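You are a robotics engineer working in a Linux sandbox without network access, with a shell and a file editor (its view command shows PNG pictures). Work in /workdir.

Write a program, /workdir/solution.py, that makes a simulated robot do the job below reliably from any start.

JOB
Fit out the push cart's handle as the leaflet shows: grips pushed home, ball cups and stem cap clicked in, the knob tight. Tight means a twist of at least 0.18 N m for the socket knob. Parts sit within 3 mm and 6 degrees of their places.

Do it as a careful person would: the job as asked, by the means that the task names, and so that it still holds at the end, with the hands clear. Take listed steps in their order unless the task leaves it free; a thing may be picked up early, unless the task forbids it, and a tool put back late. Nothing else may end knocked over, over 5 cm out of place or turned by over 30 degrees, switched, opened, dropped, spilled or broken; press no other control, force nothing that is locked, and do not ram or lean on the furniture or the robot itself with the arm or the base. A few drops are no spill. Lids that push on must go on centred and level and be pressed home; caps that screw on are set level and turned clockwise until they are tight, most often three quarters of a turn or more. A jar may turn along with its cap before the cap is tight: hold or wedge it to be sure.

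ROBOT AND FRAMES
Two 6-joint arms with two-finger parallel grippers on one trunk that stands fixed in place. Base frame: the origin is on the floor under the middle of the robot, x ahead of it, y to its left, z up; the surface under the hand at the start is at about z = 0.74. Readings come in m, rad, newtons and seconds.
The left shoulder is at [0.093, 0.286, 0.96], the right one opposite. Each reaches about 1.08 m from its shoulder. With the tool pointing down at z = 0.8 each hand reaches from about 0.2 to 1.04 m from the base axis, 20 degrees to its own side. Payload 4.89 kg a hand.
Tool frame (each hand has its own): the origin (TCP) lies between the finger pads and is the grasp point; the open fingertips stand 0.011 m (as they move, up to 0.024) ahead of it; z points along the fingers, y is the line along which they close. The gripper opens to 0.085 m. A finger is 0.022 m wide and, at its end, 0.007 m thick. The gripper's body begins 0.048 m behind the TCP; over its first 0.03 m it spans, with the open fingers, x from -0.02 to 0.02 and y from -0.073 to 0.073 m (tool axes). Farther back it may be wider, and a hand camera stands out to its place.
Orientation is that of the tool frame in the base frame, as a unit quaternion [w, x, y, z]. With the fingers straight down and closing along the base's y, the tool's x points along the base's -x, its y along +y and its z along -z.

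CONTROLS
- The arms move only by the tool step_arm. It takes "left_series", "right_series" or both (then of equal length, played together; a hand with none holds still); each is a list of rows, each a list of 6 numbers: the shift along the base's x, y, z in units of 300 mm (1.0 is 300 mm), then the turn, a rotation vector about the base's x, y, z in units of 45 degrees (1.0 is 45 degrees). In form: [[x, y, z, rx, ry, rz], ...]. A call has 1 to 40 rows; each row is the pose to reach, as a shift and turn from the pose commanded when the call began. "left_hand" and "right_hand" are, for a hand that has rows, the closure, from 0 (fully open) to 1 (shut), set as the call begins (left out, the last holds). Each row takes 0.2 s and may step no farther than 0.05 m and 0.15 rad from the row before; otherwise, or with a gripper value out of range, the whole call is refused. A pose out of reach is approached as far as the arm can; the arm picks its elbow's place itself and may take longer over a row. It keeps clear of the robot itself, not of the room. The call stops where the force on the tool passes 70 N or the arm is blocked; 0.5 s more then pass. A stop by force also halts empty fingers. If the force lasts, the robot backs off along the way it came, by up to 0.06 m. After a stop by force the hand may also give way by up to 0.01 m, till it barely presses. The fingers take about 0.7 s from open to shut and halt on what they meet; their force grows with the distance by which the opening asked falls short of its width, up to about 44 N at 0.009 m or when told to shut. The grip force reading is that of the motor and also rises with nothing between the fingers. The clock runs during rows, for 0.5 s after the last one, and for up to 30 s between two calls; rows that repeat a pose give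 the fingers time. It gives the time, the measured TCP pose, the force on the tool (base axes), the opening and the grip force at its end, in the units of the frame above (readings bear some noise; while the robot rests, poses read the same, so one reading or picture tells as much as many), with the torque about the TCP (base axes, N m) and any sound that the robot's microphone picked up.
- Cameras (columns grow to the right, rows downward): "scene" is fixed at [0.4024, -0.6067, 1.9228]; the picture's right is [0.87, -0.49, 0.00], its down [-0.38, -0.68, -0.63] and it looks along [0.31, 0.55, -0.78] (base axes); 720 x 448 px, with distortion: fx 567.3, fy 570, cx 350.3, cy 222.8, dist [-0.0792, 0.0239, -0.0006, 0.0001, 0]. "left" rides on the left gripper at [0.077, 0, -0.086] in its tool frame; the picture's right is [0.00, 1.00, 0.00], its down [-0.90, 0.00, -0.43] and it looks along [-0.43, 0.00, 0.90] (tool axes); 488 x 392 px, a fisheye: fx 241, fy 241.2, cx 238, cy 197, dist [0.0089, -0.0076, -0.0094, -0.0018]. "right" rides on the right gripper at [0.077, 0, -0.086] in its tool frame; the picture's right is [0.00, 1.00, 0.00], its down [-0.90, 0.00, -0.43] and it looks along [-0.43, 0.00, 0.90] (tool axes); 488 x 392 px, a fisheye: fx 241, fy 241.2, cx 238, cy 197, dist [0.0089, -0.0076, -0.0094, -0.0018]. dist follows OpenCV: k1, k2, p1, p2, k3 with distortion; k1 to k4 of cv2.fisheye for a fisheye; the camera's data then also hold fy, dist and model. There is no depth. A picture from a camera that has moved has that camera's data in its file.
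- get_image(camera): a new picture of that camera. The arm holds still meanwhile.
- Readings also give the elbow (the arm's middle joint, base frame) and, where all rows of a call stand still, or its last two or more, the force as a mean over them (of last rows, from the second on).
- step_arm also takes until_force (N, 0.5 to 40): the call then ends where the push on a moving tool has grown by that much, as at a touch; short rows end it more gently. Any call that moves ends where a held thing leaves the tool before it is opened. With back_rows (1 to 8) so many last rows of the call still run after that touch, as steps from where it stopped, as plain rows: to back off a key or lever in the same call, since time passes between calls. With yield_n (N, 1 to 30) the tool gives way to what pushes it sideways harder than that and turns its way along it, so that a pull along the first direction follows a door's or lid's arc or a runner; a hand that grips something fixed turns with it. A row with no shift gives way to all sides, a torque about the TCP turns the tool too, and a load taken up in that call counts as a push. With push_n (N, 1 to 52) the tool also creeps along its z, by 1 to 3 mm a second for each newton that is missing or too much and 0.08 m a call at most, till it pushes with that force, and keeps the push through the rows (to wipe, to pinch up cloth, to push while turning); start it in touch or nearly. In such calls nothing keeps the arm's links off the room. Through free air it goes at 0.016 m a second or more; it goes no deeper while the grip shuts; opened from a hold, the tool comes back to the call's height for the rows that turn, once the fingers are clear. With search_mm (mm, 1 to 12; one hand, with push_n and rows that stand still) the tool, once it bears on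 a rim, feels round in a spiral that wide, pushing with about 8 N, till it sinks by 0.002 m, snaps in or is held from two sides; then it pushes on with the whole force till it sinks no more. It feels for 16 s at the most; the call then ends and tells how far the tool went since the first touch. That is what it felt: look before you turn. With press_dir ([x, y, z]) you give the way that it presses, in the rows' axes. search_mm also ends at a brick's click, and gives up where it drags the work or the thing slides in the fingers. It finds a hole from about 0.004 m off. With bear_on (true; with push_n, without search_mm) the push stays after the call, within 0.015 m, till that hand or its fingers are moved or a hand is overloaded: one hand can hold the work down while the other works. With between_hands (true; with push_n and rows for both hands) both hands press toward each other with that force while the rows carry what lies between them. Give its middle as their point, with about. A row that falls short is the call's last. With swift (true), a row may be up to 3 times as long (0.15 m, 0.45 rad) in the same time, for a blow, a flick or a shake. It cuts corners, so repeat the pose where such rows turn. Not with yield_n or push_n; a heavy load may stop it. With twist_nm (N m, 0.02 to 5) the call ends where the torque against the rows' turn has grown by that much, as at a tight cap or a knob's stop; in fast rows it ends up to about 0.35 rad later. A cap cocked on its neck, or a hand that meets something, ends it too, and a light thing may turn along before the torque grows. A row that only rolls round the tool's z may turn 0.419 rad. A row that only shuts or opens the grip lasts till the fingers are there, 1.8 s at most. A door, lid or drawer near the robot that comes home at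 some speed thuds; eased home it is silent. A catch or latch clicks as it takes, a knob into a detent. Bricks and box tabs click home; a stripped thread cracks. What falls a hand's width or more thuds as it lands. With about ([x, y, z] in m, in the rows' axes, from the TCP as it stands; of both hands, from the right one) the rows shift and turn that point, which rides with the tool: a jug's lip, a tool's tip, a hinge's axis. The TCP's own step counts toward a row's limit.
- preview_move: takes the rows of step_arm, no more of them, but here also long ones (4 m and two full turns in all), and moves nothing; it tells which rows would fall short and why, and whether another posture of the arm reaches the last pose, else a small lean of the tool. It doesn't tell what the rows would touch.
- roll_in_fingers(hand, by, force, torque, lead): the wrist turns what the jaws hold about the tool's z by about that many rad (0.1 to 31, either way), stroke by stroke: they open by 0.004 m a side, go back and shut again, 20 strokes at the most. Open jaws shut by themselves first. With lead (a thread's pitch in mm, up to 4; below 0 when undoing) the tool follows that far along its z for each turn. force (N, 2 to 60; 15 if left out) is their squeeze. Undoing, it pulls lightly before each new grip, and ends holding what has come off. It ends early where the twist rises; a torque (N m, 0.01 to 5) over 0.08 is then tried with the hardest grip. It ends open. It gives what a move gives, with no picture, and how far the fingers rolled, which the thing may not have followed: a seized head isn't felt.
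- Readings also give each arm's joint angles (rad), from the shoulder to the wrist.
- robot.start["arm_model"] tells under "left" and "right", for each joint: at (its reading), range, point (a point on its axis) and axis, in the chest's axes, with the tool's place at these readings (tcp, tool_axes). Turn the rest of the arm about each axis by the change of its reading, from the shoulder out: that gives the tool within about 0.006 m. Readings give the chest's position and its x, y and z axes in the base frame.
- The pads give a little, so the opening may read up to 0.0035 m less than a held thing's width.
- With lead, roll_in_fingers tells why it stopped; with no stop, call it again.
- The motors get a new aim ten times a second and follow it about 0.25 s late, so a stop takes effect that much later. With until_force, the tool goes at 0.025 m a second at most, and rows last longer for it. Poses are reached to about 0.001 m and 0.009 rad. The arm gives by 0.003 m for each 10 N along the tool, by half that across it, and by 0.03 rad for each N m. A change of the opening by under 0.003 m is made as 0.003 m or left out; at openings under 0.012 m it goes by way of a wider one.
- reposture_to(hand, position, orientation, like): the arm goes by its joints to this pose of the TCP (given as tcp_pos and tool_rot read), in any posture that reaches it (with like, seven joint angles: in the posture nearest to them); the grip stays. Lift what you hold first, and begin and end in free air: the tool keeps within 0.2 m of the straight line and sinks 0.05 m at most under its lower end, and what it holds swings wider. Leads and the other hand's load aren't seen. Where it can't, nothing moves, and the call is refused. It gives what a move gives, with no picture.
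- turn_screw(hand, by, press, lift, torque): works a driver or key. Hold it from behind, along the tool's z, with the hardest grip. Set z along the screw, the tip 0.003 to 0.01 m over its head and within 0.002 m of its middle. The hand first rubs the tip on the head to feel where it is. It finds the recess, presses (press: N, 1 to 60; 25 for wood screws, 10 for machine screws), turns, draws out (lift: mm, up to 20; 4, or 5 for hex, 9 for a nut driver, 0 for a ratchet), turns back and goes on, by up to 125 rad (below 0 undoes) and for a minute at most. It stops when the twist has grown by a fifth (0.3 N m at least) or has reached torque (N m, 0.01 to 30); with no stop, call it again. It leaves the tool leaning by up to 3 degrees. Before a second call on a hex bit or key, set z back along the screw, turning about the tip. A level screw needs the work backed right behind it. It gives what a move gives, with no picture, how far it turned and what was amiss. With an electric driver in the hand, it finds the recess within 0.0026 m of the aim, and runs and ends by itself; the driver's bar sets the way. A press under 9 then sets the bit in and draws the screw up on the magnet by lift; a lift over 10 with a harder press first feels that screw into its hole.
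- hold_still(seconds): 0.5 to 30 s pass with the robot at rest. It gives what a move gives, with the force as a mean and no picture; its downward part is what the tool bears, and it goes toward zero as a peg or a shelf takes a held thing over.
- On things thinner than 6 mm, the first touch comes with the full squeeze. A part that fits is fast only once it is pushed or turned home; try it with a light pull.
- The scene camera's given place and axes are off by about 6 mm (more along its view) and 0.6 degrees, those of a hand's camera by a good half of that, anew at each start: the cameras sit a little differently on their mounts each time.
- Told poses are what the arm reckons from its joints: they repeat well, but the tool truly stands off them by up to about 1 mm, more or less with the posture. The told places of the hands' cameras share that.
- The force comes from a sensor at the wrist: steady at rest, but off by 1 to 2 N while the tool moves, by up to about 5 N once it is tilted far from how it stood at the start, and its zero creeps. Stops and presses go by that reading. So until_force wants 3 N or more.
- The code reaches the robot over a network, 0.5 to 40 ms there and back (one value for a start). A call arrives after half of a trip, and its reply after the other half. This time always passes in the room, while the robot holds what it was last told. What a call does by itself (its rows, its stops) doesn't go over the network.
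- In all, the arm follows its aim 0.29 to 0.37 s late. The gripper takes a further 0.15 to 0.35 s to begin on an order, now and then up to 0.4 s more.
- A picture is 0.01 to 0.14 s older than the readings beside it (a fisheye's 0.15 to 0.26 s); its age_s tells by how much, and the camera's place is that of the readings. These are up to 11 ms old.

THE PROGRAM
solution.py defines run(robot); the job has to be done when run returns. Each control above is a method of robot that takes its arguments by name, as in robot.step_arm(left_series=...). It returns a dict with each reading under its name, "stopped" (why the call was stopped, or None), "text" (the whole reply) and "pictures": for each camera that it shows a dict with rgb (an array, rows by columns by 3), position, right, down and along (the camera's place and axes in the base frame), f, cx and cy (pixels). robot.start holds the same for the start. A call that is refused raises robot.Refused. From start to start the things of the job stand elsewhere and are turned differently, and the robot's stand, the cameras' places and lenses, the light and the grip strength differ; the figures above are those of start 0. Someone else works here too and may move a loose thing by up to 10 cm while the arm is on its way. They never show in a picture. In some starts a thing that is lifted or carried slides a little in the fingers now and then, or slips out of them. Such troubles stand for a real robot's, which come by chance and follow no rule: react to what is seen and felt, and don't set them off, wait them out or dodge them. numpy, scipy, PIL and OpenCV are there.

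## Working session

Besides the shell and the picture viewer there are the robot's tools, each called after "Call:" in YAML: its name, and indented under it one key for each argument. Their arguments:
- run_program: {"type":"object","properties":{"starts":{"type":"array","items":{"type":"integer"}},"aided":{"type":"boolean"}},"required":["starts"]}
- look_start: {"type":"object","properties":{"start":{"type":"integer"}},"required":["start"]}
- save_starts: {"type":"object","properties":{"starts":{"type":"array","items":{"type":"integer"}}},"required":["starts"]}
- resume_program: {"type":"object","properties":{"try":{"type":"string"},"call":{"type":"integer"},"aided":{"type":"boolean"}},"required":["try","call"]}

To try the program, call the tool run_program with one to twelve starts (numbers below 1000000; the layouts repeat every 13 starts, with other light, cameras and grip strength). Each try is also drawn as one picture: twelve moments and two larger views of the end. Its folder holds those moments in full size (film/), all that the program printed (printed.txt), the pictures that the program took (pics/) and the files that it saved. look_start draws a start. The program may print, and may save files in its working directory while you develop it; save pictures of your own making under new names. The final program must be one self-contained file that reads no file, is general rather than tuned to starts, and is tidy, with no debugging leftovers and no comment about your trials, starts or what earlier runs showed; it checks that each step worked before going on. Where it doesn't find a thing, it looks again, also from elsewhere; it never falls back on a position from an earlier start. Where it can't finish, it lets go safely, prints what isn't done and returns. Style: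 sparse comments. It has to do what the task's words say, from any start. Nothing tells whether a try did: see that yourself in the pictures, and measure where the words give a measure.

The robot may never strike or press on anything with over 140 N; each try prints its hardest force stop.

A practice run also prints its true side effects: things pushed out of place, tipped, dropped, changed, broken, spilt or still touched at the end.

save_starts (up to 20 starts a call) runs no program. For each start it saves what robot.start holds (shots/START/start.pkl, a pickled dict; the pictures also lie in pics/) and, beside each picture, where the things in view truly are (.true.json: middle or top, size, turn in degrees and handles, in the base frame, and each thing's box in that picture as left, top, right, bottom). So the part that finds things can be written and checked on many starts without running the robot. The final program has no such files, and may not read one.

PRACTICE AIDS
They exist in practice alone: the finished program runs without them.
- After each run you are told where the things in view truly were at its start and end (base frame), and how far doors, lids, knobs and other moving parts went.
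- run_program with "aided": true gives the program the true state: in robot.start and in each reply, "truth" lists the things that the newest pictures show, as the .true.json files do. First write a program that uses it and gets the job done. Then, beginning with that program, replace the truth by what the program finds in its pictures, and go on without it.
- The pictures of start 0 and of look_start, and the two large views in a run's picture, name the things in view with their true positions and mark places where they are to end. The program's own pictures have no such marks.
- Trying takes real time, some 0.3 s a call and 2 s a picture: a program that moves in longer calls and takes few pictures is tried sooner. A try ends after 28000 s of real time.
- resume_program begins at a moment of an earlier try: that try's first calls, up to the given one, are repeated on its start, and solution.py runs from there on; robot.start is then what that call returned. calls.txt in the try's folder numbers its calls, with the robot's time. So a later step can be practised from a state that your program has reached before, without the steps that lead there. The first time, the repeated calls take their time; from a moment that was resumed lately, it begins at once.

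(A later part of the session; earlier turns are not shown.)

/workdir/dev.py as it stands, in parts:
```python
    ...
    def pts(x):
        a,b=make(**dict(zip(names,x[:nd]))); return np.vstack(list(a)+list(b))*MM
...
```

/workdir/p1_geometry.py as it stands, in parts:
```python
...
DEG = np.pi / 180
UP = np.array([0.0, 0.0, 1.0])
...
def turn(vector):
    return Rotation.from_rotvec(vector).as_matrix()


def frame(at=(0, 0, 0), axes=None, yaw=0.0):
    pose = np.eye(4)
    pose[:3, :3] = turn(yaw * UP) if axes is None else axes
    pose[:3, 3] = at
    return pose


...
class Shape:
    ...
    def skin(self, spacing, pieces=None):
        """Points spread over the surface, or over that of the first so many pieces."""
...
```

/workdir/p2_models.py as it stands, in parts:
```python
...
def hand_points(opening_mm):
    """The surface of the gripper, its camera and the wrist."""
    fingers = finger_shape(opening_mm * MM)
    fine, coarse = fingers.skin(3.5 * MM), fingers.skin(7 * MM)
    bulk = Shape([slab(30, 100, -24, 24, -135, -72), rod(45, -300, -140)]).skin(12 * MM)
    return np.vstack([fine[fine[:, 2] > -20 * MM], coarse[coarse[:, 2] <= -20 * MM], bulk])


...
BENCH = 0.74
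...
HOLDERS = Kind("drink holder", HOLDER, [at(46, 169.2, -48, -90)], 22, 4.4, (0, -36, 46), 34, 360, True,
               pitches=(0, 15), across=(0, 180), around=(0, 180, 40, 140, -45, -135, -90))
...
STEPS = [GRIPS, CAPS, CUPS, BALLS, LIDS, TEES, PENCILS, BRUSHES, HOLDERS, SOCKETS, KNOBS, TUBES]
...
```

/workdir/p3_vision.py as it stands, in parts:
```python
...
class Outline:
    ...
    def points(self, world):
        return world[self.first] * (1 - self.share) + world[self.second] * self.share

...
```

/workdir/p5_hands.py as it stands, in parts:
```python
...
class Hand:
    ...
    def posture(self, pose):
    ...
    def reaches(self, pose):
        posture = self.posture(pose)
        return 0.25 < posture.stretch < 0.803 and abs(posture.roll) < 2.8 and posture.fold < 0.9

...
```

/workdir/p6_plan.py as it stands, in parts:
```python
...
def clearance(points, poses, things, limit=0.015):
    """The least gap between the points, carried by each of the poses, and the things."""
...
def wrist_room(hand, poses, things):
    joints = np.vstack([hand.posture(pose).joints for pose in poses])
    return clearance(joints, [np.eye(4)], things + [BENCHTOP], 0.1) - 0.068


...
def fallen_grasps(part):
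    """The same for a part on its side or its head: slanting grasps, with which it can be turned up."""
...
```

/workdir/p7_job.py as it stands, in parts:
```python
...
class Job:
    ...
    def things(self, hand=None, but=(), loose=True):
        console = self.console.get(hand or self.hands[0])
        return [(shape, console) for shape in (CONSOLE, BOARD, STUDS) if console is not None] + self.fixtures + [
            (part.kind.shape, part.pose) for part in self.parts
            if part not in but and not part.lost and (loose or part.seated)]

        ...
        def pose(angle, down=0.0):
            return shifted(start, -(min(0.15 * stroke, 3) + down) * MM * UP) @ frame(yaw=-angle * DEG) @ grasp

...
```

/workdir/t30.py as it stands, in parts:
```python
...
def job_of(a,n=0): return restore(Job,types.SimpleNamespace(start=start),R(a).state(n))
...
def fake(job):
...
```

```bash
cd /workdir && sed -n 1,290p p7_job.py
```

```text
# ---------------------------------------------------------------- the job

FAR_CORNER = np.array([1.12, 0.6])
SEARCH_ORDER = [BALLS, LIDS, SOCKETS, CAPS, CUPS, BRUSHES, TEES, PENCILS, HOLDERS, GRIPS, TUBES, KNOBS]
GRIP_LANES = Shape([slab(BAR_X - 35, BAR_X + 35, -BAR_END - 125, BAR_END + 125, -50, 60)])
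TIGHT_TWIST = 0.3


def vantage(x, y, z, yaw=0, pitch=0):
    return frame([x, y, z], pointing(yaw * DEG, pitch * DEG))


def upright(part):
    """A part's pose; for a tee in its rack, without the lean that the jaws will take out of it."""
    if part.kind is not TEES or part.fallen:
        return part.pose
    hold = np.array(part.kind.hold) * MM
    axes = turn(swing(part.pose[:3, 2], UP)) @ part.pose[:3, :3]
    return frame(carry(part.pose, hold) - axes @ hold, axes)


def in_place(kind, pose, goal):
    axis = 0 if kind is GRIPS else 2
    lean = 0 if kind is BALLS else np.arccos(min(abs(pose[:3, axis] @ goal[:3, axis]), 1))
    return norm(carry(pose, kind.shape.middle) - carry(goal, kind.shape.middle)) < 3 * MM and lean < 6 * DEG


class Job:
    def __init__(self, robot):
        self.rig = Rig(robot)
        self.hands = self.rig.hands
        self.parts, self.fixtures, self.console = [], [], {}
        self.corner = AREA_LOW

    def things(self, hand=None, but=(), loose=True):
        console = self.console.get(hand or self.hands[0])
        return [(shape, console) for shape in (CONSOLE, BOARD, STUDS) if console is not None] + self.fixtures + [
            (part.kind.shape, part.pose) for part in self.parts
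            if part not in but and not part.lost and (loose or part.seated)]

    def filled(self, kinds):
        return [(kind.shape, self.console[self.hands[0]] @ seat) for kind in kinds for seat in kind.seats]

    def plan_seating(self, part, seat, things):
        goals = {hand: self.console[hand] @ seat for hand in self.hands}
        return next(plan_moves(self.hands, part, [goals], things, True), None)

    # ------------------------------------------------------------ looking

    def first_look(self):
        views = []
        for x, apart in ((0.8, 0.28), (0.7, 0.2), (0.88, 0.38)):
            self.rig.move_both([vantage(x, 0.12 + hand.sign * apart, 0.97) for hand in self.hands])
            views += [hand.look() for hand in self.hands]
            rough = spot(views, CONSOLE, frame(DECK * UP, yaw=-45 * DEG), 90 * DEG, cell=4 * MM, most=1)
            if rough:
                return views, rough[0][0]
        raise DeadEnd("the console was not found")

    def survey(self):
        """Measures the console with each hand's camera, and finds the parts."""
        left, right = self.hands
        views, console = self.first_look()
        close = {left: [vantage(0.03, 0.04, 0.11), vantage(0.03, 0.03, 0.1, -80), vantage(0.07, 0.03, 0.1, -10, 28),
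                        vantage(-0.01, 0.11, 0.1, 70)],
                 right: [vantage(0.025, -0.075, 0.11, 10), vantage(0.01, -0.065, 0.11, 90),
                         vantage(0.07, -0.07, 0.11, 25, 28), vantage(-0.01, -0.15, 0.11, -50)]}
        wide = {left: [vantage(0.92, 0.42, 0.92, 0, 20), vantage(0.72, 0.38, 0.93)],
                right: [vantage(0.92, -0.24, 0.93, 0, 25), vantage(0.72, -0.25, 0.95, -20)]}
        for near, far in ((left, right), (right, left)):
            own = []
            for pose, other in itertools.zip_longest(close[near], wide[far]):
                goals = {near: console @ pose, far: far.tool if other is None else other}
                self.rig.move_both([goals[left], goals[right]])
                own.append(near.look())
                views += own[-1:] + ([] if other is None else [far.look()])
            self.console[near], error = calibrate(own, console)
            log("calibration", near.side, self.console[near][:3, 3], error, near.eye.seat * 1e3)
            if error > 0.4:
                raise Trouble("the console was not seen clearly")
        self.corner = spot_bench_corner(views)
        for kind in SEARCH_ORDER:
            poses = find(views, kind, self.things(), self.corner, FAR_CORNER, len(kind.seats))
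            self.parts += [Part(kind, pose) for pose in poses]
            self.parts += [Part(kind, console, lost=True) for _ in kind.seats[len(poses):]]
        self.fixtures += spot_leaflet(views, self.things())
        for kinds, margin, height in (([BALLS], 24, 12), (PEGS, 21, 20)):
            row = [part.pose for part in self.parts if part.kind in kinds and not part.lost]
            self.fixtures += [rack_under(row, margin, height)] if len(row) > 1 else []
        log("missing", [part.kind.name for part in self.parts if part.lost])
        return True

    def inspect(self, part, place):
        """Looks closely at a place from three sides; returns the part's pose if it is there."""
        hand = self.hands[int(place[1] < self.console[self.hands[0]][1, 3])]
        known, views = self.things(hand, [part]), []
        bearing = hand.posture(vantage(*place)).bearing
        for yaw in (bearing + hand.sign * angle * DEG for angle in (115, 0, -115)):
            poses = [frame(place - out * heading(yaw) + high * UP, pointing(yaw, pitch * DEG))
                     for high in np.arange(0.065, 0.2, 0.02) for out, pitch in ((0.025, 0), (0.1, 20))]
            pose = next((pose for pose in poses if hand.reaches(pose)
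                         and hand_room(hand, [pose], OPEN, known + [(part.kind.shape, frame(place))]) > 0.012), None)
            if pose is not None:
                self.travel(hand, pose, OPEN)
                views.append(hand.look())
        pose = fit_anyhow(views, part.kind, known, place) if len(views) > 1 else None
        [show(view, [] if pose is None else [(part.kind.shape, pose)], f"inspect{k}") for k, view in enumerate(views)]
        return pose

    def search(self, part, views=()):
        """Finds a part again, near where it was or else anywhere on the bench; returns whether it did."""
        kind, near, views, tried = part.kind, part.middle[:2], list(views), []
        part.lost = part.strayed = True
        hand = self.hands[int(near[1] < self.console[self.hands[0]][1, 3])]
        x, y = np.clip(near, [0.68, -0.3], [0.86, 0.5])
        rounds = [([(hand, vantage(x, y, 0.95, yaw * hand.sign)) for yaw in (70, -10, -90)], 0.18),
                  ([(self.hands[y < 0.09], vantage(x, y, 0.96, 0, pitch)) for y in (0.45, 0.22, -0.02, -0.26)
                    for x, pitch in ((0.7, 0), (0.9, 20))], 1.0)]
        for places, reach in rounds:
            for looker, pose in places:
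                self.travel(looker, pose, OPEN)
                views.append(looker.look())
            low, high = np.maximum(near - reach, self.corner), np.minimum(near + reach, FAR_CORNER)
            leads = [carry(pose, kind.shape.middle) for pose in find(views, kind, self.things(), low, high)]
            for lead in leads + blotches(views, kind, self.things(), low, high)[:3]:
                if all(norm(lead - other) > 0.025 for other in tried):
                    tried.append(lead)
                    pose = self.inspect(part, lead)
                    if pose is not None:
                        part.pose, part.lost = pose, False
                        note("refound", hand, part)
                        return True
        return False

    def sight(self, hand, part):
        """Looks at a loose part from where the hand is; returns whether it is about where it was."""
        view, before = hand.look(), part.middle
        pose, quality = refine([view], part.kind, part.pose, self.things(hand, [part]), 5)
        log("sighted", part.kind.name, between(part.pose, pose) * 1e3, round(quality, 2))
        show(view, [(part.kind.shape, pose)], "take")
        if quality > (0.35 if part.kind in RACKED + (HOLDERS, KNOBS) else 0.45):
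            part.pose = pose
            return norm(part.middle - before) < 5 * MM
        hover, opening, labelled = hand.tool, hand.width, part.pose
        if not self.search(part, [view]) or norm(part.middle - before) > 5 * MM or part.kind not in RACKED or part.fallen:
            return False
        part.pose = frame(part.pose[:3, 3], turn(swing(labelled[:3, 2], part.pose[:3, 2])) @ labelled[:3, :3])
        self.travel(hand, hover, opening)
        return True

    # ------------------------------------------------------------ carrying

    def travel(self, hand, goal, opening=None, rest=2):
        for other in self.hands:
            if other is not hand and norm(between(other.tool, other.home)[:3]) > 0.02:
                self.hop(other, other.home)
        self.hop(hand, goal, opening, rest)

    def hop(self, hand, goal, opening=None, rest=0):
        """Up, across and down to the goal, no higher than it takes to clear everything."""
        start = hand.tool
        points = hand_points(round(max(hand.width, opening or 0) / MM))[::2]
        if hand.part:
            points = np.vstack([points, carry(hand.held, hand.part.kind.shape.skin(4 * MM))])
        things = self.things(hand, [hand.part])
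        for height in np.arange(np.clip(min(start[2, 3], goal[2, 3]), 0.8, 1.0), 1.05, 0.015):
            up, over = (shifted(pose, max(height - pose[2, 3], 0) * UP) for pose in (start, goal))
            poses = [up] + hand.line(up, over, 0.02)
            room = min(clearance(points, poses, things + [BENCHTOP], 0.022), wrist_room(hand, poses, things))
            if room > (0.02 if hand.part else 0.012):
                break
        hand.move(up, over, goal, opening=opening, stride=0.03 if hand.part else 0.045, rest=rest)

    def take(self, part, plan):
        hand, kind = plan.hand, part.kind
        grasp = upright(part) @ plan.spin @ plan.grasp
        top = carry(part.pose, kind.shape.points)[:, 2].max()
        self.travel(hand, shifted(grasp, max(top + 0.036 - grasp[2, 3], 0.03) * UP), plan.opening)
        if not self.sight(hand, part):
            raise Trouble(f"the {kind.name} has moved")
        grasp = upright(part) @ plan.spin @ plan.grasp
        above = shifted(grasp, (hand.tool[2, 3] - grasp[2, 3] - 0.006) * UP)
        hand.move(above)
        if plan.room < 3 * MM or part.fallen:
            hand.settle(above)
        slim = part.fallen and kind in (TEES, PENCILS)
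        hand.feel(shifted(grasp, -4 * MM * slim * UP), 4 if slim else 6, 5 * MM if slim else 0.01)
        caught = hand.tool[2, 3] - grasp[2, 3] < 2 * MM
        if caught:
            hand.jaws(26 * MM if kind is GRIPS else 0)
            log("grasp miss", between(hand.tool, grasp) * 1e3, hand.width)
            caught = hand.grips(kind)
        if not caught:
            part.failures.append(plan.spin @ plan.grasp)
            hand.jaws(plan.opening)
            hand.move(above)
            raise Trouble(f"the {kind.name} was not caught")
        part.pose = part.pose @ plan.spin
        hand.part, hand.held = part, inv(hand.tool) @ part.pose
        hand.held[1, 3] -= (inv(hand.tool) @ grasp)[1, 3]
        note("grasped", hand)
        if kind not in PEGS or part.fallen:
            shift = way_clear(hand, part, self.things(hand, [part]))
            if shift.any():
                log("drawing out", shift * 1e3)
                hand.move(shifted(hand.tool, 2 * MM * UP), shifted(hand.tool, shift), stride=0.01)
        hand.move(shifted(hand.tool, 0.024 * UP), stride=0.012)

    def check_hold(self, hand):
        """Looks how the part sits in the fingers; returns the picture and how well the part was seen."""
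        view, part = hand.look(), hand.part
        held, support = refit_held(view, part.kind, hand.held, self.things(hand, [part]))
        log("held", between(hand.held, held) * 1e3, round(support, 2))
        note("aim", hand)
        hand.held = held
        return view, support

    def let_go(self, hand):
        part = hand.part
        part.pose, hand.part = hand.tool @ hand.held, None
        hand.jaws((part.kind.width + 6) * MM)
        hand.move(*raised(hand.tool, 15, 45), stride=0.02, rest=2)

    def set_down(self, hand, goal):
        """Puts the held part on the bench or back in its rack."""
        part = hand.part
        self.travel(hand, shifted(goal, 0.035 * UP) @ inv(hand.held))
        view, _ = self.check_hold(hand)
        show(view, [(part.kind.shape, view.tool @ hand.held)], "down")
        hand.move(shifted(goal, 0.025 * UP) @ inv(hand.held))
        hand.feel(shifted(goal, -0.008 * UP) @ inv(hand.held), 4)
        self.let_go(hand)
        part.lost = part.fallen or abs(part.pose[2, 3] - goal[2, 3]) > 4 * MM
        part.pose = frame([*part.pose[:2, 3], goal[2, 3]], goal[:3, :3])

    def free_places(self, part):
        """Places on the bench that stay clear of the whole job, the nearest first."""
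        kind, console = part.kind, self.console[self.hands[0]]
        seat = console @ kind.seats[0]
        things = self.things(but=[part]) + self.filled(STEPS)
        if not all(other.seated for other in self.parts if other.kind is GRIPS):
            things.append((GRIP_LANES, console))
        length, size = [kind.shape.radius] * 2 if kind in PEGS else np.ptp(kind.shape.points[:, :2], axis=0) / 2
        low = self.corner + [size, length] + 0.02 + 0.05 * (part.fallen or kind is BALLS)
        grid = np.dstack(np.meshgrid(np.arange(low[0], 1.0, 0.015), np.arange(low[1], 0.56 - length, 0.015))).reshape(-1, 2)
        body = [end * (length - size) * seat[:3, 0] + (BENCH + z) * UP for end in (-1, 1) for z in (0.008, 0.03, 0.055)]
        room = np.min([shape.distances(pose, np.c_[grid, np.zeros(len(grid))] + point, 0.15)
                       for shape, pose in things for point in body], 0) - size
        cost = norm(grid - part.middle[:2], axis=1) + 0.5 * norm(grid - seat[:2, 3], axis=1) \
            + 6 * np.maximum((0.08 if part.fallen else 0.04) - room, 0)
        order = [k for k in np.argsort(cost) if room[k] > 0.012][:90:6]
        return [dict.fromkeys(self.hands, frame([*grid[k], BENCH], seat[:3, :3])) for k in order]

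    def set_aside(self, part):
        """Moves a part to a free place from where it can be fitted, and turns it up if it has fallen."""
        kind, things = part.kind, self.things(but=[part])
        later = things + self.filled(STEPS[:STEPS.index(kind)])
        for plan in plan_moves(self.hands, part, self.free_places(part), things, False):
            moved = Part(kind, plan.goal)
            if moved.fallen and kind not in PEGS or self.plan_seating(moved, kind.seats[0], later):
                log("===== aside", kind.name, plan.hand.side, round(plan.room * 1e3, 1), plan.goal[:3, 3], pitches(part, plan))
                self.take(part, plan)
                self.set_down(plan.hand, plan.goal)
                return True
        return False

    # ------------------------------------------------------------ seating

    def aim(self, hand, goal):
        """Looks at the held part over its goal; returns the goal as this picture has it."""
        view, support = self.check_hold(hand)
        part, console = hand.part, self.console[hand]
        held = (part.kind.shape, view.tool @ hand.held)
        seen, sure = fit_pose([view], CONSOLE, console, steps(x=0.7, y=0.7, z=0.2), (2, 2),
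                              self.things(hand, [part])[3:] + [held])
        log("console", between(console, seen) * 1e3, round(sure, 2))
        show(view, [held, (CONSOLE, seen)], "aim")
        if support < 0.35:
            raise Trouble(f"the {part.kind.name} does not sit in the fingers as it should")
        return seen @ inv(console) @ goal if sure > 0.4 else goal

    def short(self, hand, goal):
        """How many mm the held part is from home."""
        return between(goal, hand.tool @ hand.held)[:3] @ way_out(hand.part.kind, goal) / MM

    def enter(self, hand, goal):
        """Leads the held part into its seat till it bears; returns the goal as last seen."""
        kind = hand.part.kind
```

```bash
cd /workdir && sed -n 290,530p p7_job.py; cat hooks.py build.py
```

```text
        kind = hand.part.kind
        way = way_out(kind, goal)
        enough = {GRIPS: kind.entry - 8, KNOBS: 7.4, LIDS: 3, BALLS: 3}.get(kind, kind.entry / 2)
        for attempt, (ahead, aside) in enumerate(((0, 0), (1.6, 0), (-1.6, 0), (0, 1.2), (0, -1.2))):
            start = shifted(goal, way * (kind.entry + 12) * MM) @ inv(hand.held)
            hand.move(start, stride=0.01, rest=2) if attempt else self.travel(hand, start)
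            side = hand.tool[:3, 1]
            seen = shifted(self.aim(hand, goal), (ahead * np.cross(side, way) + aside * side) * MM)
            home = seen @ inv(hand.held)
            mouth = shifted(home, way * (kind.entry + 2.5) * MM)
            hand.move(mouth, stride=0.01, rest=1)
            hand.settle(mouth)
            self.rig.snaps = 0
            depth = {GRIPS: kind.entry - 15}.get(kind, -6) * MM
            touched = kind is TEES and hand.feel(shifted(home, way * (kind.entry - 4) * MM), 3, 1.5 * MM)
            touched = touched or hand.feel(shifted(home, way * depth), 8 if kind is GRIPS else 4)
            log("first touch", touched, round(self.short(hand, seen), 2), between(hand.tool, home) * 1e3)
            if self.short(hand, seen) > enough and kind is not TEES:
                hand.search(-way, min(4 + 2 * attempt, 8))
                log("searched", round(self.short(hand, seen), 2), between(hand.tool, home) * 1e3)
            if self.short(hand, seen) <= enough:
                return seen
            hand.move(shifted(hand.tool, way * 8 * MM), stride=0.005)
        hand.part.failures.append(inv(hand.held))
        raise Trouble(f"the {kind.name} did not go in")

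    def push_home(self, hand, goal):
        """Pushes a grip up to its collar, with a fresh hold as long as a gap shows."""
        part, way, held = hand.part, way_out(GRIPS, goal), hand.held
        for force in (32, 40, 40):
            hand.jaws(0)
            hand.feel(shifted(hand.tool, -way * (self.short(hand, goal) + 16) * MM), force)
            log("pushed", round(self.short(hand, goal), 2))
            self.let_go(hand)
            view = hand.look()
            pose, support = fit_pose([view], GRIP, goal, [np.r_[way * MM, 0, 0, 0]] + steps(x=0.4, z=0.3, rx=0.3, rz=0.3),
                                     (40, 2), self.things(hand, [part]))
            gap = between(goal, pose)[:3] @ way
            log("gap", round(gap * 1e3, 1), round(support, 2))
            show(view, [(GRIP, pose)], "gap")
            if gap < 2 * MM:
                return
            grasp = shifted(goal, gap * way) @ inv(held)
            hand.move(*raised(grasp, 40, 0), opening=(GRIPS.width + 12) * MM, stride=0.01, rest=2)
            hand.part = part
        self.let_go(hand)
        raise DeadEnd("a foam grip does not go home")

    def click_in(self, hand, goal):
        """Presses a cup or the cap till it snaps: first in the jaws, then with the fingertips on its top."""
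        kind = hand.part.kind
        hand.push(-UP, 28, 8 * MM)
        log("pressed", round(self.short(hand, goal), 2), self.rig.snaps)
        self.let_go(hand)
        opening = 26 * MM if kind is CUPS else 0
        top = carry(goal, kind.shape.points)[:, 2].max() + finger_joints(opening)[1] * MM
        pose = frame([*goal[:2, 3], top], turn(swing(hand.tool[:3, 2], -UP)) @ hand.tool[:3, :3])
        for force in (28, 38):
            if not self.rig.snaps:
                hand.move(*raised(pose, 14), opening=opening, stride=0.01, rest=3)
                hand.push(-UP, force, 16 * MM)
                log("fingertips", (hand.tool[2, 3] - top) / MM, self.rig.snaps)
                hand.move(*raised(pose, 35), stride=0.02, rest=2)

    def tighten(self, hand, goal):
        """Turns the knob down a lobe at a time, and the last of the way by degrees."""
        grasp, aim = inv(hand.held), hand.tool
        start = frame([*goal[:2, 3], (hand.tool @ hand.held)[2, 3]], goal[:3, :3])
        idle = hand.reading("wrist_torque")[2]

        def pose(angle, down=0.0):
            return shifted(start, -(min(0.15 * stroke, 3) + down) * MM * UP) @ frame(yaw=-angle * DEG) @ grasp

        for stroke in range(50):
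            angle = 0
            while angle < 70:
                arc = [pose(a, 1.5 * (stroke < 3)) for a in np.arange(72, angle, -6)[::-1]]
                stopped = hand.play(arc + [pose(72)], start=aim, twist_nm=0.25)
                aim, angle = (hand.tool, yaw_of(grasp @ inv(hand.tool) @ start) / DEG) if stopped else (pose(72), 72)
                twists = []
                while stopped and (len(twists) < 3 or twists[-1] > 0.11) and len(twists) < 20:
                    angle += 1.2
                    hand.play([pose(angle)] * 3, start=aim)
                    aim = pose(angle)
                    twists.append(hand.reading("wrist_torque")[2] - idle)
                    log("twist", stroke, round(angle, 1), round(twists[-1], 2))
                    if sum(twists[-2:]) / 2 > TIGHT_TWIST:
                        self.let_go(hand)
                        return
            hand.jaws((KNOBS.width + 8) * MM)
            idle = (idle + hand.reading("wrist_torque")[2]) / 2
            hand.play([pose(a) for a in np.linspace(angle, 0, 12)[1:]], start=aim)
            aim = pose(0)
            hand.jaws(0)
            if not hand.grips(KNOBS):
                raise Trouble("the knob came off its stud")
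        self.let_go(hand)
        raise DeadEnd("the knob does not get tight")

    def seat(self, part, plan):
        hand, kind, goal = plan.hand, part.kind, plan.goal
        if kind is KNOBS:
            goal = stroke_start(hand, goal, plan.grasp, self.things(hand, [part]))
        goal = self.enter(hand, goal)
        fasten = {GRIPS: self.push_home, CAPS: self.click_in, CUPS: self.click_in, KNOBS: self.tighten}.get(kind)
        fasten(hand, goal) if fasten else self.let_go(hand)
        if kind is KNOBS:
            goal = frame(goal[:3, 3], part.pose[:3, :3])
        elif kind is not GRIPS:
            self.confirm(hand, part, goal)
        note("done", hand, part)
        part.pose, part.seated = goal, True

    def confirm(self, hand, part, goal):
        """Looks whether a part that has been let go sits in its seat; in doubt, from all sides."""
        kind, view, others = part.kind, hand.look(), self.things(hand, [part])
        pose, support = fit_pose([view], kind.shape, goal, steps(x=0.5, y=0.5, z=0.3, rx=1, ry=1), (2, 2), others)
        coloured = view.filling(kind.shape, pose, others)[1]
        log("seated", between(goal, pose) * 1e3, round(coloured, 2), round(support, 2))
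        show(view, [(kind.shape, pose)], "done")
        heard = self.rig.snaps or kind not in (CAPS, CUPS)
        if heard and support > (0.4 if kind is TEES else 0.55) and coloured > 0.35 and in_place(kind, pose, goal):
            return
        pose = self.inspect(part, carry(goal, kind.shape.middle))
        if pose is not None and not (pose[2, 2] > 0 and in_place(kind, pose, goal)):
            part.pose, part.strayed = pose, True
            raise Trouble(f"the {kind.name} does not sit in its place")
        if pose is None and support < 0.3:
            part.lost = True
            raise Trouble(f"the {kind.name} is not in its place")

    # ------------------------------------------------------------ the steps

    def advance(self, kind, seat):
        """Fits a part to the seat and returns True, or else moves one thing that stands in the way of that."""
        loose = sorted((part for part in self.parts if part.kind is kind and not part.seated),
                       key=lambda part: -part.strayed - part.pose[1, 3] * (np.sign(seat[1, 3]) if kind is GRIPS else 1))
        if not loose:
            part = Part(kind, self.console[self.hands[0]] @ seat)
            if not self.search(part):
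                raise DeadEnd(f"no {kind.name} was found")
            self.parts.append(part)
            return False
        movable = [part for part in self.parts if not part.seated and (part.kind not in RACKED or part.strayed)]
        for part in loose:
            if part.fallen and kind not in PEGS:
                if self.set_aside(part):
                    return False
                continue
            plan = self.plan_seating(part, seat, self.things(but=[part]))
            if plan and not crowding(part, plan, [other for other in movable if other is not part], 3 * MM):
                log("=====", kind.name, plan.hand.side, round(plan.room * 1e3, 1), round(plan.cost, 2), pitches(part, plan))
                self.take(part, plan)
                self.seat(part, plan)
                return True
        for part in loose:
            others = [other for other in movable if other is not part]
            plan = self.plan_seating(part, seat, self.things(but=movable + [part]))
            crowd = crowding(part, plan, others, ROOMY) if plan else []
            if any(map(self.set_aside, crowd + [part] * (part in movable))):
                return False
        raise DeadEnd(f"there is no way to get at the {kind.name}")

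    def free_hemmed(self):
        """Moves a part aside that earlier steps would leave too little room to pick up; returns whether none is left."""
        for part in self.parts:
            earlier = self.filled(STEPS[:STEPS.index(part.kind)])
            if part.kind not in RACKED and clearance(part.kind.shape.points, [part.pose], earlier, 0.05) < 0.045:
                plan = self.plan_seating(part, part.kind.seats[0], self.things(loose=False) + earlier)
                if (plan is None or plan.room < 4 * MM) and self.set_aside(part):
                    return False
        return True

    def put_away(self, hand):
        """Puts down what a hand still holds after a mishap."""
        part = hand.part
        if not hand.grips(part.kind):
            part.pose, part.lost, hand.part = hand.tool @ hand.held, True, None
            note("dropped", hand, part)
            return
        hand.move(shifted(hand.tool, 0.02 * UP))
        places = [] if part.kind in RACKED else self.free_places(part)
        plan = next(plan_moves(self.hands, part, places, self.things(but=[part]), False), None)
        self.set_down(hand, plan.goal if plan else part.pose)

    def recover(self):
        for hand in self.hands:
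            if hand.part:
                self.put_away(hand)
        for part in [part for part in self.parts if part.lost]:
            if not self.search(part):
                self.parts.remove(part)

    def persist(self, step, *arguments):
        """Repeats a step until it reports that it is done, and clears up after each mishap."""
        reason = "it makes no headway"
        for _ in range(12):
            try:
                self.recover()
                if step(*arguments):
                    return
            except Trouble as trouble:
                log("TROUBLE", trouble)
                reason = trouble
        raise DeadEnd(reason)

    def withdraw(self):
        """Leaves both hands empty and clear of the work."""
        for hand in self.hands:
            with suppress(Trouble):
                if hand.part:
                    self.put_away(hand)
            with suppress(Trouble):
                if hand.part:
                    hand.feel(shifted(hand.tool, (BENCH - hand.tool[2, 3]) * UP), 4, 0.01)
                    self.let_go(hand)
            with suppress(Trouble):
                self.hop(hand, hand.home)


def run(robot):
    job = Job(robot)
    remaining = [(kind, seat) for kind in STEPS for seat in kind.seats]
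    try:
        job.persist(job.survey)
        job.persist(job.free_hemmed)
        while remaining:
            job.persist(job.advance, *remaining[0])
            remaining.pop(0)
    except DeadEnd as reason:
        print(f"Stopped: {reason}. Not fitted: {', '.join(kind.name for kind, _ in remaining)}.")
    else:
        print("The handle is fitted out.")
    finally:
        job.withdraw()


# ---- development hooks
import pickle, time, os, traceback
np.set_printoptions(precision=2,suppress=True,linewidth=170)
_n=[0]; _LOG=open('log.txt','w',buffering=1); _VIEWS=[]; _NOTES=[]
def _p(*a): print(*a,file=_LOG)
def log(*a): _p('   >',*[np.round(x,4).tolist() if isinstance(x,np.ndarray) and abs(x).max()<2 and x.size==3 else x for x in a])
_call=Rig.call
_KNOWN=('tcp_pos','tool_rot','ft_force','wrist_torque','gripper_width','finger_force','joint angles','elbow','chest','time_s','joints allow','mean force')
def _logged(self,name,**a):
    r=_call(self,name,**a); _n[0]+=1
    if name=='get_image':
        _p(_n[0],'look',a['camera'])
        _VIEWS.append(dict(r['pictures'][a['camera']],cam=a['camera'],tag=str(_n[0]),w=r[a['camera']+'_gripper_width'],truth=r.get('truth')))
        return r
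    h='left' if 'left_series' in a or a.get('hand')=='left' else 'right'
    o={k:(np.round(v,2).tolist() if not isinstance(v,str) else v) for k,v in a.items() if 'series' not in k and k!='press_dir'}
    _p(_n[0],h[0],len(a.get(h+'_series',[])),str(o or '').replace("'",""),'t',r['time_s'],r[h+'_tcp_pos'],'F',r[h+'_ft_force'],'M',r[h+'_wrist_torque'],'w',r[h+'_gripper_width'],r[h+'_finger_force'])
    for l in r['text'].split('\n'):
        if not any(x in l.split(':')[0] for x in _KNOWN): _p('   |',l.replace("the force on the tool changed by as much as was asked; the commanded pose now lies on the row's line, as far along as the tool got",'touch').replace('; the commanded pose is now the measured one','')[:200])
    return r
Rig.call=_logged
def _true(kind,at):
    c=[t for t in (_VIEWS[-1]['truth'] or []) if kind.name.split()[-1] in t['name']] if _VIEWS else []
    return min(c,key=lambda t:norm(np.array(t['centre'])-at)) if c else None
def note(what,hand,part=None):
    part=part or hand.part; k=part.kind
    _NOTES.append(dict(what=what,n=_n[0],kind=k.name,side=hand.side,tool=hand.tool,held=None if hand.held is None else hand.held.copy(),pose=part.pose.copy(),w=hand.width))
    if what=='aim':
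        m=carry(hand.tool@hand.held,k.shape.middle); t=_true(k,m)
        if t and norm(t['centre']-m)<.04: log('TRUE slide',np.round((np.array(t['centre'])-m)@hand.tool[:3,:3]*1e3),'tilt',t['tilt'],'pitch',round(np.degrees(np.arccos(-hand.tool[2,2]))))
    if what=='refound':
        t=_true(k,part.middle); log('refound',k.name,part.middle,round(np.degrees(np.arccos(np.clip(part.pose[2,2],-1,1)))),'TRUE',t and (t['centre'],t['tilt']))
    if what=='done' and _VIEWS[-1]['truth']:
        t=_true(k,carry(part.pose,k.shape.middle))
        if t: log('TRUE',t['centre'],t['yaw'],t['tilt'])
def show(v,items,tag,k=2):
    im=cv2.resize(np.ascontiguousarray(v.rgb[:,:,::-1]),None,fx=k,fy=k,interpolation=cv2.INTER_CUBIC)
    im=(255*(np.clip(im,0,255)/255)**.7).astype(np.uint8)
    for shape,pose in items:
        L=Outline(v,shape,pose,spacing=3)
        for q,o in zip(L.pixels,L.outer):
            q=((q+.5)*k-.5).round().astype(int); im[q[1]:q[1]+2,q[0]:q[0]+2]=(255,0,255) if o else (0,255,255)
    cv2.imwrite(f'd{_n[0]:03d}_{tag}.jpg',im[::-1,::-1])
def _dump(job):
    st=dict(parts=[(p.kind.name,p.pose,p.seated) for p in job.parts if not p.lost],fixtures=[([s.points[i]/MM for i in s.pieces],p) for s,p in job.fixtures],
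        console=[job.console[h] for h in job.hands],eyes=[(h.eye.seat,h.eye.cast,h.bias,h.base) for h in job.hands],corner=job.corner,n=_n[0])
    pickle.dump(st,open(f'state{_n[0]:03d}.pkl','wb'))
    _save()
def _save():
    for v in _VIEWS: v['rgb']=np.asarray(v['rgb'],np.uint8)
    pickle.dump(_VIEWS,open('views.pkl','wb')); pickle.dump(_NOTES,open('notes.pkl','wb'))
def pitches(part,plan): return [round(np.degrees(np.arcsin(T[2,0]))) for T in (part.pose@plan.spin@plan.grasp,plan.goal@plan.grasp)]
def restore(Job,robot,st,job=None):
    job=job or Job(robot); K={k.name:k for k in STEPS}
    job.parts=[Part(K[p[0]],p[1],seated=p[2]) for p in st['parts']]; job.fixtures=[(Shape(a),p) for a,p in st['fixtures']]; job.corner=st['corner']
    for h,c,e in zip(job.hands,st['console'],st['eyes']): job.console[h]=c; h.eye.seat,h.eye.cast,h.bias,h.base=e
    return job
_persist=Job.persist; _withdraw=Job.withdraw
def _persisted(job,step,*a):
    if step.__name__=='survey' and RESUME is not None:
        st=pickle.loads(RESUME); _n[0]=st['n']; restore(Job,None,st,job); return
    if step.__name__=='free_hemmed':
        _dump(job); _p('STATE',_n[0],'survey')
        if any(p.seated for p in job.parts) or ONLY: return
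    if a:
        kind,seat=a; g=job.console[job.hands[0]]@seat
        if ONLY and not any(o in kind.name for o in ONLY): return
        if any(p.kind is kind and p.seated and norm(p.pose[:2,3]-g[:2,3])<.012 for p in job.parts): return
        _dump(job); _p('STATE',_n[0],kind.name)
    try: _persist(job,step,*a)
    except DeadEnd as e:
        log('GAVE UP',e)
        if not DROPS: raise
Job.persist=_persisted
def _withdrawn(job): _withdraw(job); _dump(job); _p('END',_n[0])
Job.withdraw=_withdrawn
_seat=Job.seat; _dropped=set(); _rng=[None]
def _seat_or_drop(job,part,plan):
    hand=plan.hand
    if DROPS and part not in _dropped and _rng[0].random()<DROPS:
        _dropped.add(part); g=_rng[0]
        goal=shifted(plan.goal,way_out(part.kind,plan.goal)*(part.kind.entry+12)*MM)@inv(hand.held)
        u=g.uniform(.05,.95); L=hand.line(hand.tool,goal,.01); T=L[int(u*(len(L)-1))]
        T=frame([*T[:2,3],max(goal[2,3],hand.tool[2,3])+.015],turn(g.normal(size=3)*DROPTILT*DEG*[1,1,0])@T[:3,:3])
        while hand_room(hand,[T],.05,job.things(but=[part]))<.012 or clearance(part.kind.shape.points,[T@hand.held],job.things(but=[part]))<.012: T=shifted(T,.01*UP)
        job.travel(hand,T); hand.jaws((part.kind.width+14)*MM); hand.jaws(0); log('DROPPED',part.kind.name,T[:3,3])
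        raise Trouble('test drop')
    _seat(job,part,plan)
Job.seat=_seat_or_drop
_run=run
def run(robot):
    if 'arm_model' not in robot.start: robot.start['arm_model']={s:{'point':[[.06,y,0]]} for s,y in (('left',.42),('right',-.42))}
    _rng[0]=np.random.default_rng(int(abs(robot.start['left_tcp_pos'][0]*1e4+robot.start['right_tcp_pos'][1]*1e4))+SEED)
    try: _run(robot)
    except Exception:
        _p(traceback.format_exc()); _save(); raise
import sys,re
# usage: build.py final | build.py [only=a,b] [state=path] [drops=0.5] [tilt=15] [seed=0]
read=lambda f:open(f'/workdir/{f}.py').read()
src=''.join(map(read,('p1_geometry','p2_models','p3_vision','p4_finding','p5_hands','p6_plan','p7_job')))
o=dict(a.split('=') for a in sys.argv[1:] if '=' in a)
if 'final' in sys.argv: src=re.sub(r'(?m)^ *\[?(log|show|note)\(.*\n','',src)
else:
    src+=read('hooks')+f"ONLY={o['only'].split(',') if 'only' in o else []!r}\nRESUME={open(o['state'],'rb').read() if 'state' in o else None!r}\n"
    src+=f"DROPS={o.get('drops',0)}\nDROPTILT={o.get('tilt',12)}\nSEED={o.get('seed',0)}\n"
compile(src,'solution.py','exec')
open('/workdir/solution.py','w').write(src)
```

```bash
cd /workdir && cat t39.py; echo ------; cat t30.py; echo -----; cat dev.py
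```

```text
__name__='x'
exec(open('t30.py').read())
def log(*a): print('   >',*a,flush=True)
rng=np.random.default_rng(int(sys.argv[1]))
for kind,tilt in ((TEES,86),(PENCILS,90),(BRUSHES,88),(TUBES,88),(CUPS,180),(CUPS,51),(CAPS,90),(CAPS,180),(KNOBS,66),(KNOBS,180),(HOLDERS,90),(SOCKETS,180)):
    job=fake(job_of('012_6')); C=job.console[job.hands[0]]
    for k in STEPS[:STEPS.index(kind)]:
        for p,s in zip([p for p in job.parts if p.kind is k],k.seats): p.pose=C@s; p.seated=True
    part=[p for p in job.parts if p.kind is kind][0]
    ax=turn(rng.uniform(0,6.3)*UP)@turn([0,tilt*DEG,0])@turn(np.pi*UP*(kind is HOLDERS))
    while 1:
        xy=np.array([rng.uniform(.75,.95),rng.uniform(-.2,-.03) if STEPS.index(kind)>4 and kind is not HOLDERS else rng.uniform(.2,.4)])
        part.pose=frame([*(xy-(ax@kind.shape.middle)[:2]),BENCH-(kind.shape.points@ax[2]).min()],ax)
        if clearance(kind.shape.skin(.004),[part.pose],job.things(but=[part]))>.004: break
    part.strayed=True; t=time.time(); print('##',kind.name,tilt,xy,round(np.degrees(np.arctan2(ax[1,2],ax[0,2]))))
    try:
        for _ in range(5):
            if job.advance(kind,kind.seats[0]): break
    except DeadEnd as e: print('   DEAD END',e)
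    print('   time',round(time.time()-t),part.seated,flush=True)
------
# offline dry run of the planning logic: parts are teleported
exec(open('dev.py').read())
import types,glob
H=open('hooks.py').read(); exec(H[H.index('def pitches'):H.index('_persist=')])
start=pickle.load(open('shots/0/start.pkl','rb'))
def job_of(a,n=0): return restore(Job,types.SimpleNamespace(start=start),R(a).state(n))
def log(*a):
    if a[0]!='=====' or a[3]<4: print('   >',*a,flush=True)
def fake(job):
    def take(part,plan): plan.hand.cur=part; job.last=plan
    def set_down(hand,goal): hand.cur.pose=goal
    def seat(part,plan):
        part.pose=plan.goal; part.seated=True
        if part.kind is KNOBS:
            th=job.things(but=[part]); g=stroke_start(plan.hand,plan.goal,plan.grasp,th)
            print('      stroke room',min(round(1e3*hand_room(plan.hand,[g@frame(yaw=-a*DEG)@plan.grasp],.0396,th),1) for a in range(0,73,12)))
    job.take,job.set_down,job.seat=take,set_down,seat
    return job
def dry(job,tag):
    t=time.time(); print('##',tag,len(job.parts))
    try:
        job.persist(job.free_hemmed)
        for kind in STEPS:
            for s in kind.seats: job.persist(job.advance,kind,s)
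    except DeadEnd as e: print('   DEAD END',e)
    print('   time',round(time.time()-t),'unseated',[p.kind.name for p in job.parts if not p.seated],flush=True)
if __name__=='__main__':
  for a in sys.argv[1:]: dry(fake(job_of(a)),a)
-----
import pickle,json,sys,time
for f in ('p1_geometry','p2_models','p3_vision','p4_finding','p5_hands','p6_plan','p7_job'): exec(compile(open(f'/workdir/{f}.py').read(),f,'exec'))
np.set_printoptions(precision=4,suppress=True,linewidth=190)
def load(run,eyes=None):
    eyes=eyes or {'left':Eye(),'right':Eye()}
    out=[]
    for p in pickle.load(open(f'/workdir/runs/{run}/views.pkl','rb')):
        if p['cam']=='scene': out.append(None); continue
        v=View(p,eyes[p['cam']],p.get('w',0.0852)); v.p=p; v.hand=p['cam']; v.tag=p['tag']; out.append(v)
    return out,eyes
def draw(v,items=(),box=None,k=3,gam=0.6,flip=True,pad=25,size=None):
    im=cv2.resize(np.ascontiguousarray(v.rgb[:,:,::-1]),None,fx=k,fy=k,interpolation=cv2.INTER_CUBIC)
    im=(255*(np.clip(im,0,255)/255)**gam).astype(np.uint8); allp=[]
    for shape,pose in items:
        L=Outline(v,shape,pose,spacing=max(1.5,7/k)); allp.append(L.pixels)
        for q,o in zip(L.pixels,L.outer):
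            q=((q+.5)*k-.5).round().astype(int); im[q[1]:q[1]+2,q[0]:q[0]+2]=(255,0,255) if o else (0,255,255)
    if size is not None:
        c=np.vstack(allp); c=(c.min(0)+c.max(0))/2 if len(c) else np.array([244,196]); c=np.clip(c,np.array(size)/2,[488,392]-np.array(size)/2); a=(c-np.array(size)/2).astype(int); box=(*a,*(a+size))
    if box is not None: im=im[int(box[1]*k):int(box[1]*k)+int((box[3]-box[1])*k),int(box[0]*k):int(box[0]*k)+int((box[2]-box[0])*k)]
    return np.ascontiguousarray(im[::-1,::-1]) if flip else im
def sheet(ims,n,name='v/a.png'):
    H=max(i.shape[0] for i in ims); W=max(i.shape[1] for i in ims)
    ims=[np.pad(i,((0,H-i.shape[0]),(0,W-i.shape[1]),(0,0))) for i in ims]
    ims+=[ims[0]*0]*(-len(ims)%n)
    cv2.imwrite('/workdir/'+name,np.vstack([np.hstack(ims[i:i+n]) for i in range(0,len(ims),n)]))
def fitdims(groups,make,d0,windows=(4,3,2,1.5,1.2),prior=1.0):
    """groups: list of (views,pose,freedom,held); make(**dims)->(pieces,rims)"""
    names=list(d0); x0=np.r_[[d0[k] for k in names],np.zeros(sum(len(g[2]) for g in groups))]; x=x0.copy(); nd=len(names)
    def poses(x):
        o=nd; P=[]
        for g in groups:
            n=len(g[2]); P.append(nudged(g[1],x[o:o+n]@np.array(g[2]).reshape(n,6))); o+=n
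        return P
    def pts(x):
        a,b=make(**dict(zip(names,x[:nd]))); return np.vstack(list(a)+list(b))*MM
    for w in windows:
        sh=Shape(*make(**dict(zip(names,x[:nd])))); L=[]
        for gi,(g,P) in enumerate(zip(groups,poses(x))):
            for v in g[0]:
                l=Outline(v,sh,v.tool@P if g[3] else P)
                if len(l.pixels)>3: l.scan(np.ceil(w)); L.append((gi,l,*l.snap(np.zeros(len(l.pixels)),w)))
        def res(x):
            p=pts(x); P=poses(x)
            return np.r_[np.concatenate([(l.offsets(carry(l.view.tool@P[gi] if groups[gi][3] else P[gi],p))-t)*np.sqrt(wt) for gi,l,t,wt in L]),(x-x0)*prior*0.3]
        x=least_squares(res,x,loss='soft_l1',f_scale=max(.3,w/5),diff_step=None,max_nfev=8,x_scale=1.0).x
    r=res(x); print({k:round(float(a),2) for k,a in zip(names,x)},'med',np.median(abs(r[r!=0])).round(2))
    return Shape(*make(**dict(zip(names,x[:nd])))),poses(x)
import glob
class R:
    def __init__(s,run):
        s.run=run=run.replace('_','_start'); s.dir=f'/workdir/runs/{run}'
        s.states=[pickle.load(open(f,'rb')) for f in sorted(glob.glob(s.dir+'/state*.pkl'))]
        st=s.states[0]; s.eyes={'left':Eye(),'right':Eye()}
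        for e,d in zip(s.eyes.values(),st['eyes']): e.seat,e.cast=d[:2]
        s.raw={int(p['tag']):p for p in pickle.load(open(s.dir+'/views.pkl','rb'))}
        s.notes=pickle.load(open(s.dir+'/notes.pkl','rb')); s.console=dict(zip(('left','right'),st['console'])); s._v={}
    def view(s,n):
        if n not in s._v:
            p=s.raw[n]; v=View(p,s.eyes[p['cam']],p['w']); v.p=p; v.hand=p['cam']; v.tag=n; s._v[n]=v
        return s._v[n]
    def survey(s): return [s.view(n) for n in s.raw if n<=23]
    def state(s,n): return [t for t in s.states if t['n']<=max(n,s.states[0]['n'])][-1]
    def things(s,n,side='left',skip=None):
        st=s.state(n); K={k.name:k for k in STEPS}
        return [(sh,s.console[side]) for sh in (CONSOLE,BOARD,STUDS)]+[(Shape(a),p) for a,p in st['fixtures']]+[(K[k].shape,p) for k,p,_ in st['parts'] if skip is None or not skip(k,p)]
    def truth(s,n,name): return [t for t in s.raw[n]['truth'] or [] if name in t['name']]
```

```bash
cd /workdir && cat > t40.py <<'EOF'
__name__='x'
exec(open('t30.py').read())
def log(*a): print('   >',*a,flush=True)
K={k.name.split()[-1]:k for k in STEPS}
kind=K[sys.argv[1]]; tilt=float(sys.argv[2]); xy=np.array([float(sys.argv[3]),float(sys.argv[4])])
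job=fake(job_of('012_6')); C=job.console[job.hands[0]]
for k in STEPS[:STEPS.index(kind)]:
    for p,s in zip([p for p in job.parts if p.kind is k],k.seats): p.pose=C@s; p.seated=True
part=[p for p in job.parts if p.kind is kind][0]
print([(p.kind.name[-4:],p.pose[:2,3].round(2).tolist()) for p in job.parts if not p.seated])
for b in range(0,360,45):
    ax=turn(b*DEG*UP)@turn([0,tilt*DEG,0])@turn(np.pi*UP*(kind is HOLDERS))
    part.pose=frame([*(xy-(ax@kind.shape.middle)[:2]),BENCH-(kind.shape.points@ax[2]).min()],ax)
    th=job.things(but=[part]); print('bearing',b,'free',round(clearance(kind.shape.skin(.004),[part.pose],th,.1)*1e3))
    for g,c in sorted(fallen_grasps(part),key=lambda e:e[1])[:int(sys.argv[5])]:
        T=part.pose@g; out=[]
        for h in job.hands:
            P=h.posture(T); pts=hand_points(round(kind.width+8))
            out.append(f"{h.side[0]} reach {h.reaches(T)*1} st {P.stretch:.2f} roll {P.roll:.1f} fold {P.fold:.2f} wrist {wrist_room(h,[T],th)*1e3:.0f}")
        print('   pitch',round(np.degrees(np.arccos(-T[2,2]))),'slant',round(np.degrees(np.arccos(-g[2,2]))),'camup',round(T[2,0],2),'floor',round(1e3*((pts@T[2,:3]).min()+T[2,3]-BENCH),1),'cl',round(1e3*clearance(pts,[T],th)),*out,sep=' ')
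EOF
timeout 300 python3 t40.py tee 86 0.68 -0.22 4
```

```text
[('cket', [0.86, -0.2]), ('rush', [0.94, -0.15]), (' tee', [0.93, -0.26]), (' tee', [0.94, -0.19]), (' tee', [0.93, -0.23]), ('ncil', [0.92, -0.3]), ('lder', [0.67, 0.45]), ('tube', [0.75, -0.2]), ('knob', [0.72, -0.11])]
bearing 0 free 29
   pitch 45 slant 41 camup 0.71 floor 2.1 cl -14 l reach 0 st 0.96 roll 0.4 fold 0.36 wrist 32 r reach 1 st 0.77 roll -0.1 fold 0.06 wrist 32
   pitch 45 slant 41 camup -0.71 floor 2.1 cl -14 l reach 0 st 0.96 roll -2.7 fold 0.36 wrist 32 r reach 0 st 0.77 roll 3.1 fold 0.06 wrist 32
   pitch 40 slant 46 camup 0.64 floor 2.1 cl -14 l reach 0 st 0.95 roll 0.4 fold 0.33 wrist 32 r reach 1 st 0.75 roll -0.1 fold 0.05 wrist 32
   pitch 40 slant 46 camup -0.64 floor 2.1 cl -14 l reach 0 st 0.95 roll -2.7 fold 0.33 wrist 32 r reach 0 st 0.75 roll 3.1 fold 0.05 wrist 32
bearing 45 free 30
   pitch 45 slant 41 camup 0.71 floor 2.1 cl -13 l reach 0 st 0.81 roll 1.1 fold 0.66 wrist 32 r reach 1 st 0.76 roll 0.4 fold 0.35 wrist 32
   pitch 45 slant 41 camup -0.71 floor 2.1 cl -12 l reach 0 st 0.81 roll -2.1 fold 0.66 wrist 32 r reach 1 st 0.76 roll -2.8 fold 0.35 wrist 32
   pitch 40 slant 46 camup 0.64 floor 2.1 cl -13 l reach 1 st 0.80 roll 1.1 fold 0.60 wrist 32 r reach 1 st 0.74 roll 0.4 fold 0.32 wrist 32
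   pitch 40 slant 46 camup -0.64 floor 2.1 cl -13 l reach 1 st 0.80 roll -2.0 fold 0.60 wrist 32 r reach 1 st 0.74 roll -2.7 fold 0.32 wrist 32
bearing 90 free 47
   pitch 45 slant 41 camup 0.71 floor 2.1 cl 15 l reach 1 st 0.65 roll 2.1 fold 0.64 wrist 32 r reach 1 st 0.64 roll 1.0 fold 0.65 wrist 32
   pitch 45 slant 41 camup -0.71 floor 2.1 cl 15 l reach 1 st 0.65 roll -1.0 fold 0.64 wrist 32 r reach 1 st 0.64 roll -2.1 fold 0.65 wrist 32
   pitch 40 slant 46 camup 0.64 floor 2.1 cl 15 l reach 1 st 0.66 roll 2.1 fold 0.58 wrist 32 r reach 1 st 0.63 roll 1.1 fold 0.60 wrist 32
   pitch 40 slant 46 camup -0.64 floor 2.1 cl 15 l reach 1 st 0.66 roll -1.0 fold 0.58 wrist 32 r reach 1 st 0.63 roll -2.1 fold 0.60 wrist 32
bearing 135 free 47
   pitch 45 slant 41 camup 0.71 floor 2.1 cl 15 l reach 0 st 0.60 roll 3.0 fold 0.12 wrist 32 r reach 1 st 0.48 roll 2.1 fold 0.66 wrist 32
   pitch 45 slant 41 camup -0.71 floor 2.1 cl 15 l reach 1 st 0.60 roll -0.1 fold 0.12 wrist 32 r reach 1 st 0.48 roll -1.1 fold 0.66 wrist 32
   pitch 40 slant 46 camup 0.64 floor 2.1 cl 15 l reach 0 st 0.61 roll 3.0 fold 0.11 wrist 32 r reach 1 st 0.48 roll 2.1 fold 0.59 wrist 32
   pitch 40 slant 46 camup -0.64 floor 2.1 cl 15 l reach 1 st 0.61 roll -0.1 fold 0.11 wrist 32 r reach 1 st 0.48 roll -1.1 fold 0.59 wrist 32
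bearing 180 free 31
   pitch 45 slant 41 camup 0.71 floor 2.1 cl 15 l reach 1 st 0.67 roll -2.5 fold 0.52 wrist 32 r reach 0 st 0.38 roll 3.0 fold 0.11 wrist 32
   pitch 45 slant 41 camup -0.71 floor 2.1 cl 15 l reach 1 st 0.67 roll 0.7 fold 0.52 wrist 32 r reach 1 st 0.38 roll -0.1 fold 0.11 wrist 32
   pitch 40 slant 46 camup 0.64 floor 2.1 cl 15 l reach 1 st 0.67 roll -2.5 fold 0.46 wrist 32 r reach 0 st 0.38 roll 3.0 fold 0.10 wrist 32
   pitch 40 slant 46 camup -0.64 floor 2.1 cl 15 l reach 1 st 0.67 roll 0.7 fold 0.46 wrist 32 r reach 1 st 0.38 roll -0.1 fold 0.10 wrist 32
bearing 225 free 34
   pitch 45 slant 41 camup 0.71 floor 2.1 cl 15 l reach 0 st 0.81 roll -1.4 fold 0.70 wrist 32 r reach 1 st 0.38 roll -2.4 fold 0.58 wrist 32
   pitch 45 slant 41 camup -0.71 floor 2.1 cl 15 l reach 0 st 0.81 roll 1.7 fold 0.70 wrist 32 r reach 1 st 0.38 roll 0.8 fold 0.58 wrist 32
   pitch 40 slant 46 camup 0.64 floor 2.1 cl 15 l reach 0 st 0.80 roll -1.5 fold 0.64 wrist 32 r reach 1 st 0.38 roll -2.3 fold 0.52 wrist 32
   pitch 40 slant 46 camup -0.64 floor 2.1 cl 15 l reach 0 st 0.80 roll 1.7 fold 0.64 wrist 32 r reach 1 st 0.38 roll 0.8 fold 0.52 wrist 32
bearing 270 free 50
   pitch 45 slant 41 camup 0.71 floor 2.1 cl 15 l reach 0 st 0.96 roll -0.6 fold 0.49 wrist 32 r reach 1 st 0.51 roll -1.2 fold 0.69 wrist 32
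   pitch 45 slant 41 camup -0.71 floor 2.1 cl 15 l reach 0 st 0.96 roll 2.6 fold 0.49 wrist 32 r reach 1 st 0.51 roll 1.9 fold 0.69 wrist 32
   pitch 40 slant 46 camup 0.64 floor 2.1 cl 15 l reach 0 st 0.94 roll -0.6 fold 0.45 wrist 32 r reach 1 st 0.51 roll -1.3 fold 0.63 wrist 32
   pitch 40 slant 46 camup -0.64 floor 2.1 cl 15 l reach 0 st 0.94 roll 2.5 fold 0.45 wrist 32 r reach 1 st 0.51 roll 1.8 fold 0.63 wrist 32
bearing 315 free 43
   pitch 45 slant 41 camup 0.71 floor 2.1 cl 11 l reach 0 st 1.02 roll -0.1 fold 0.08 wrist 32 r reach 1 st 0.68 roll -0.5 fold 0.44 wrist 32
   pitch 45 slant 41 camup -0.71 floor 2.1 cl 11 l reach 0 st 1.02 roll 3.1 fold 0.08 wrist 32 r reach 1 st 0.68 roll 2.6 fold 0.44 wrist 32
   pitch 40 slant 46 camup 0.64 floor 2.1 cl 9 l reach 0 st 1.00 roll -0.1 fold 0.07 wrist 32 r reach 1 st 0.66 roll -0.6 fold 0.41 wrist 32
   pitch 40 slant 46 camup -0.64 floor 2.1 cl 9 l reach 0 st 1.00 roll 3.1 fold 0.07 wrist 32 r reach 1 st 0.66 roll 2.6 fold 0.41 wrist 32
```

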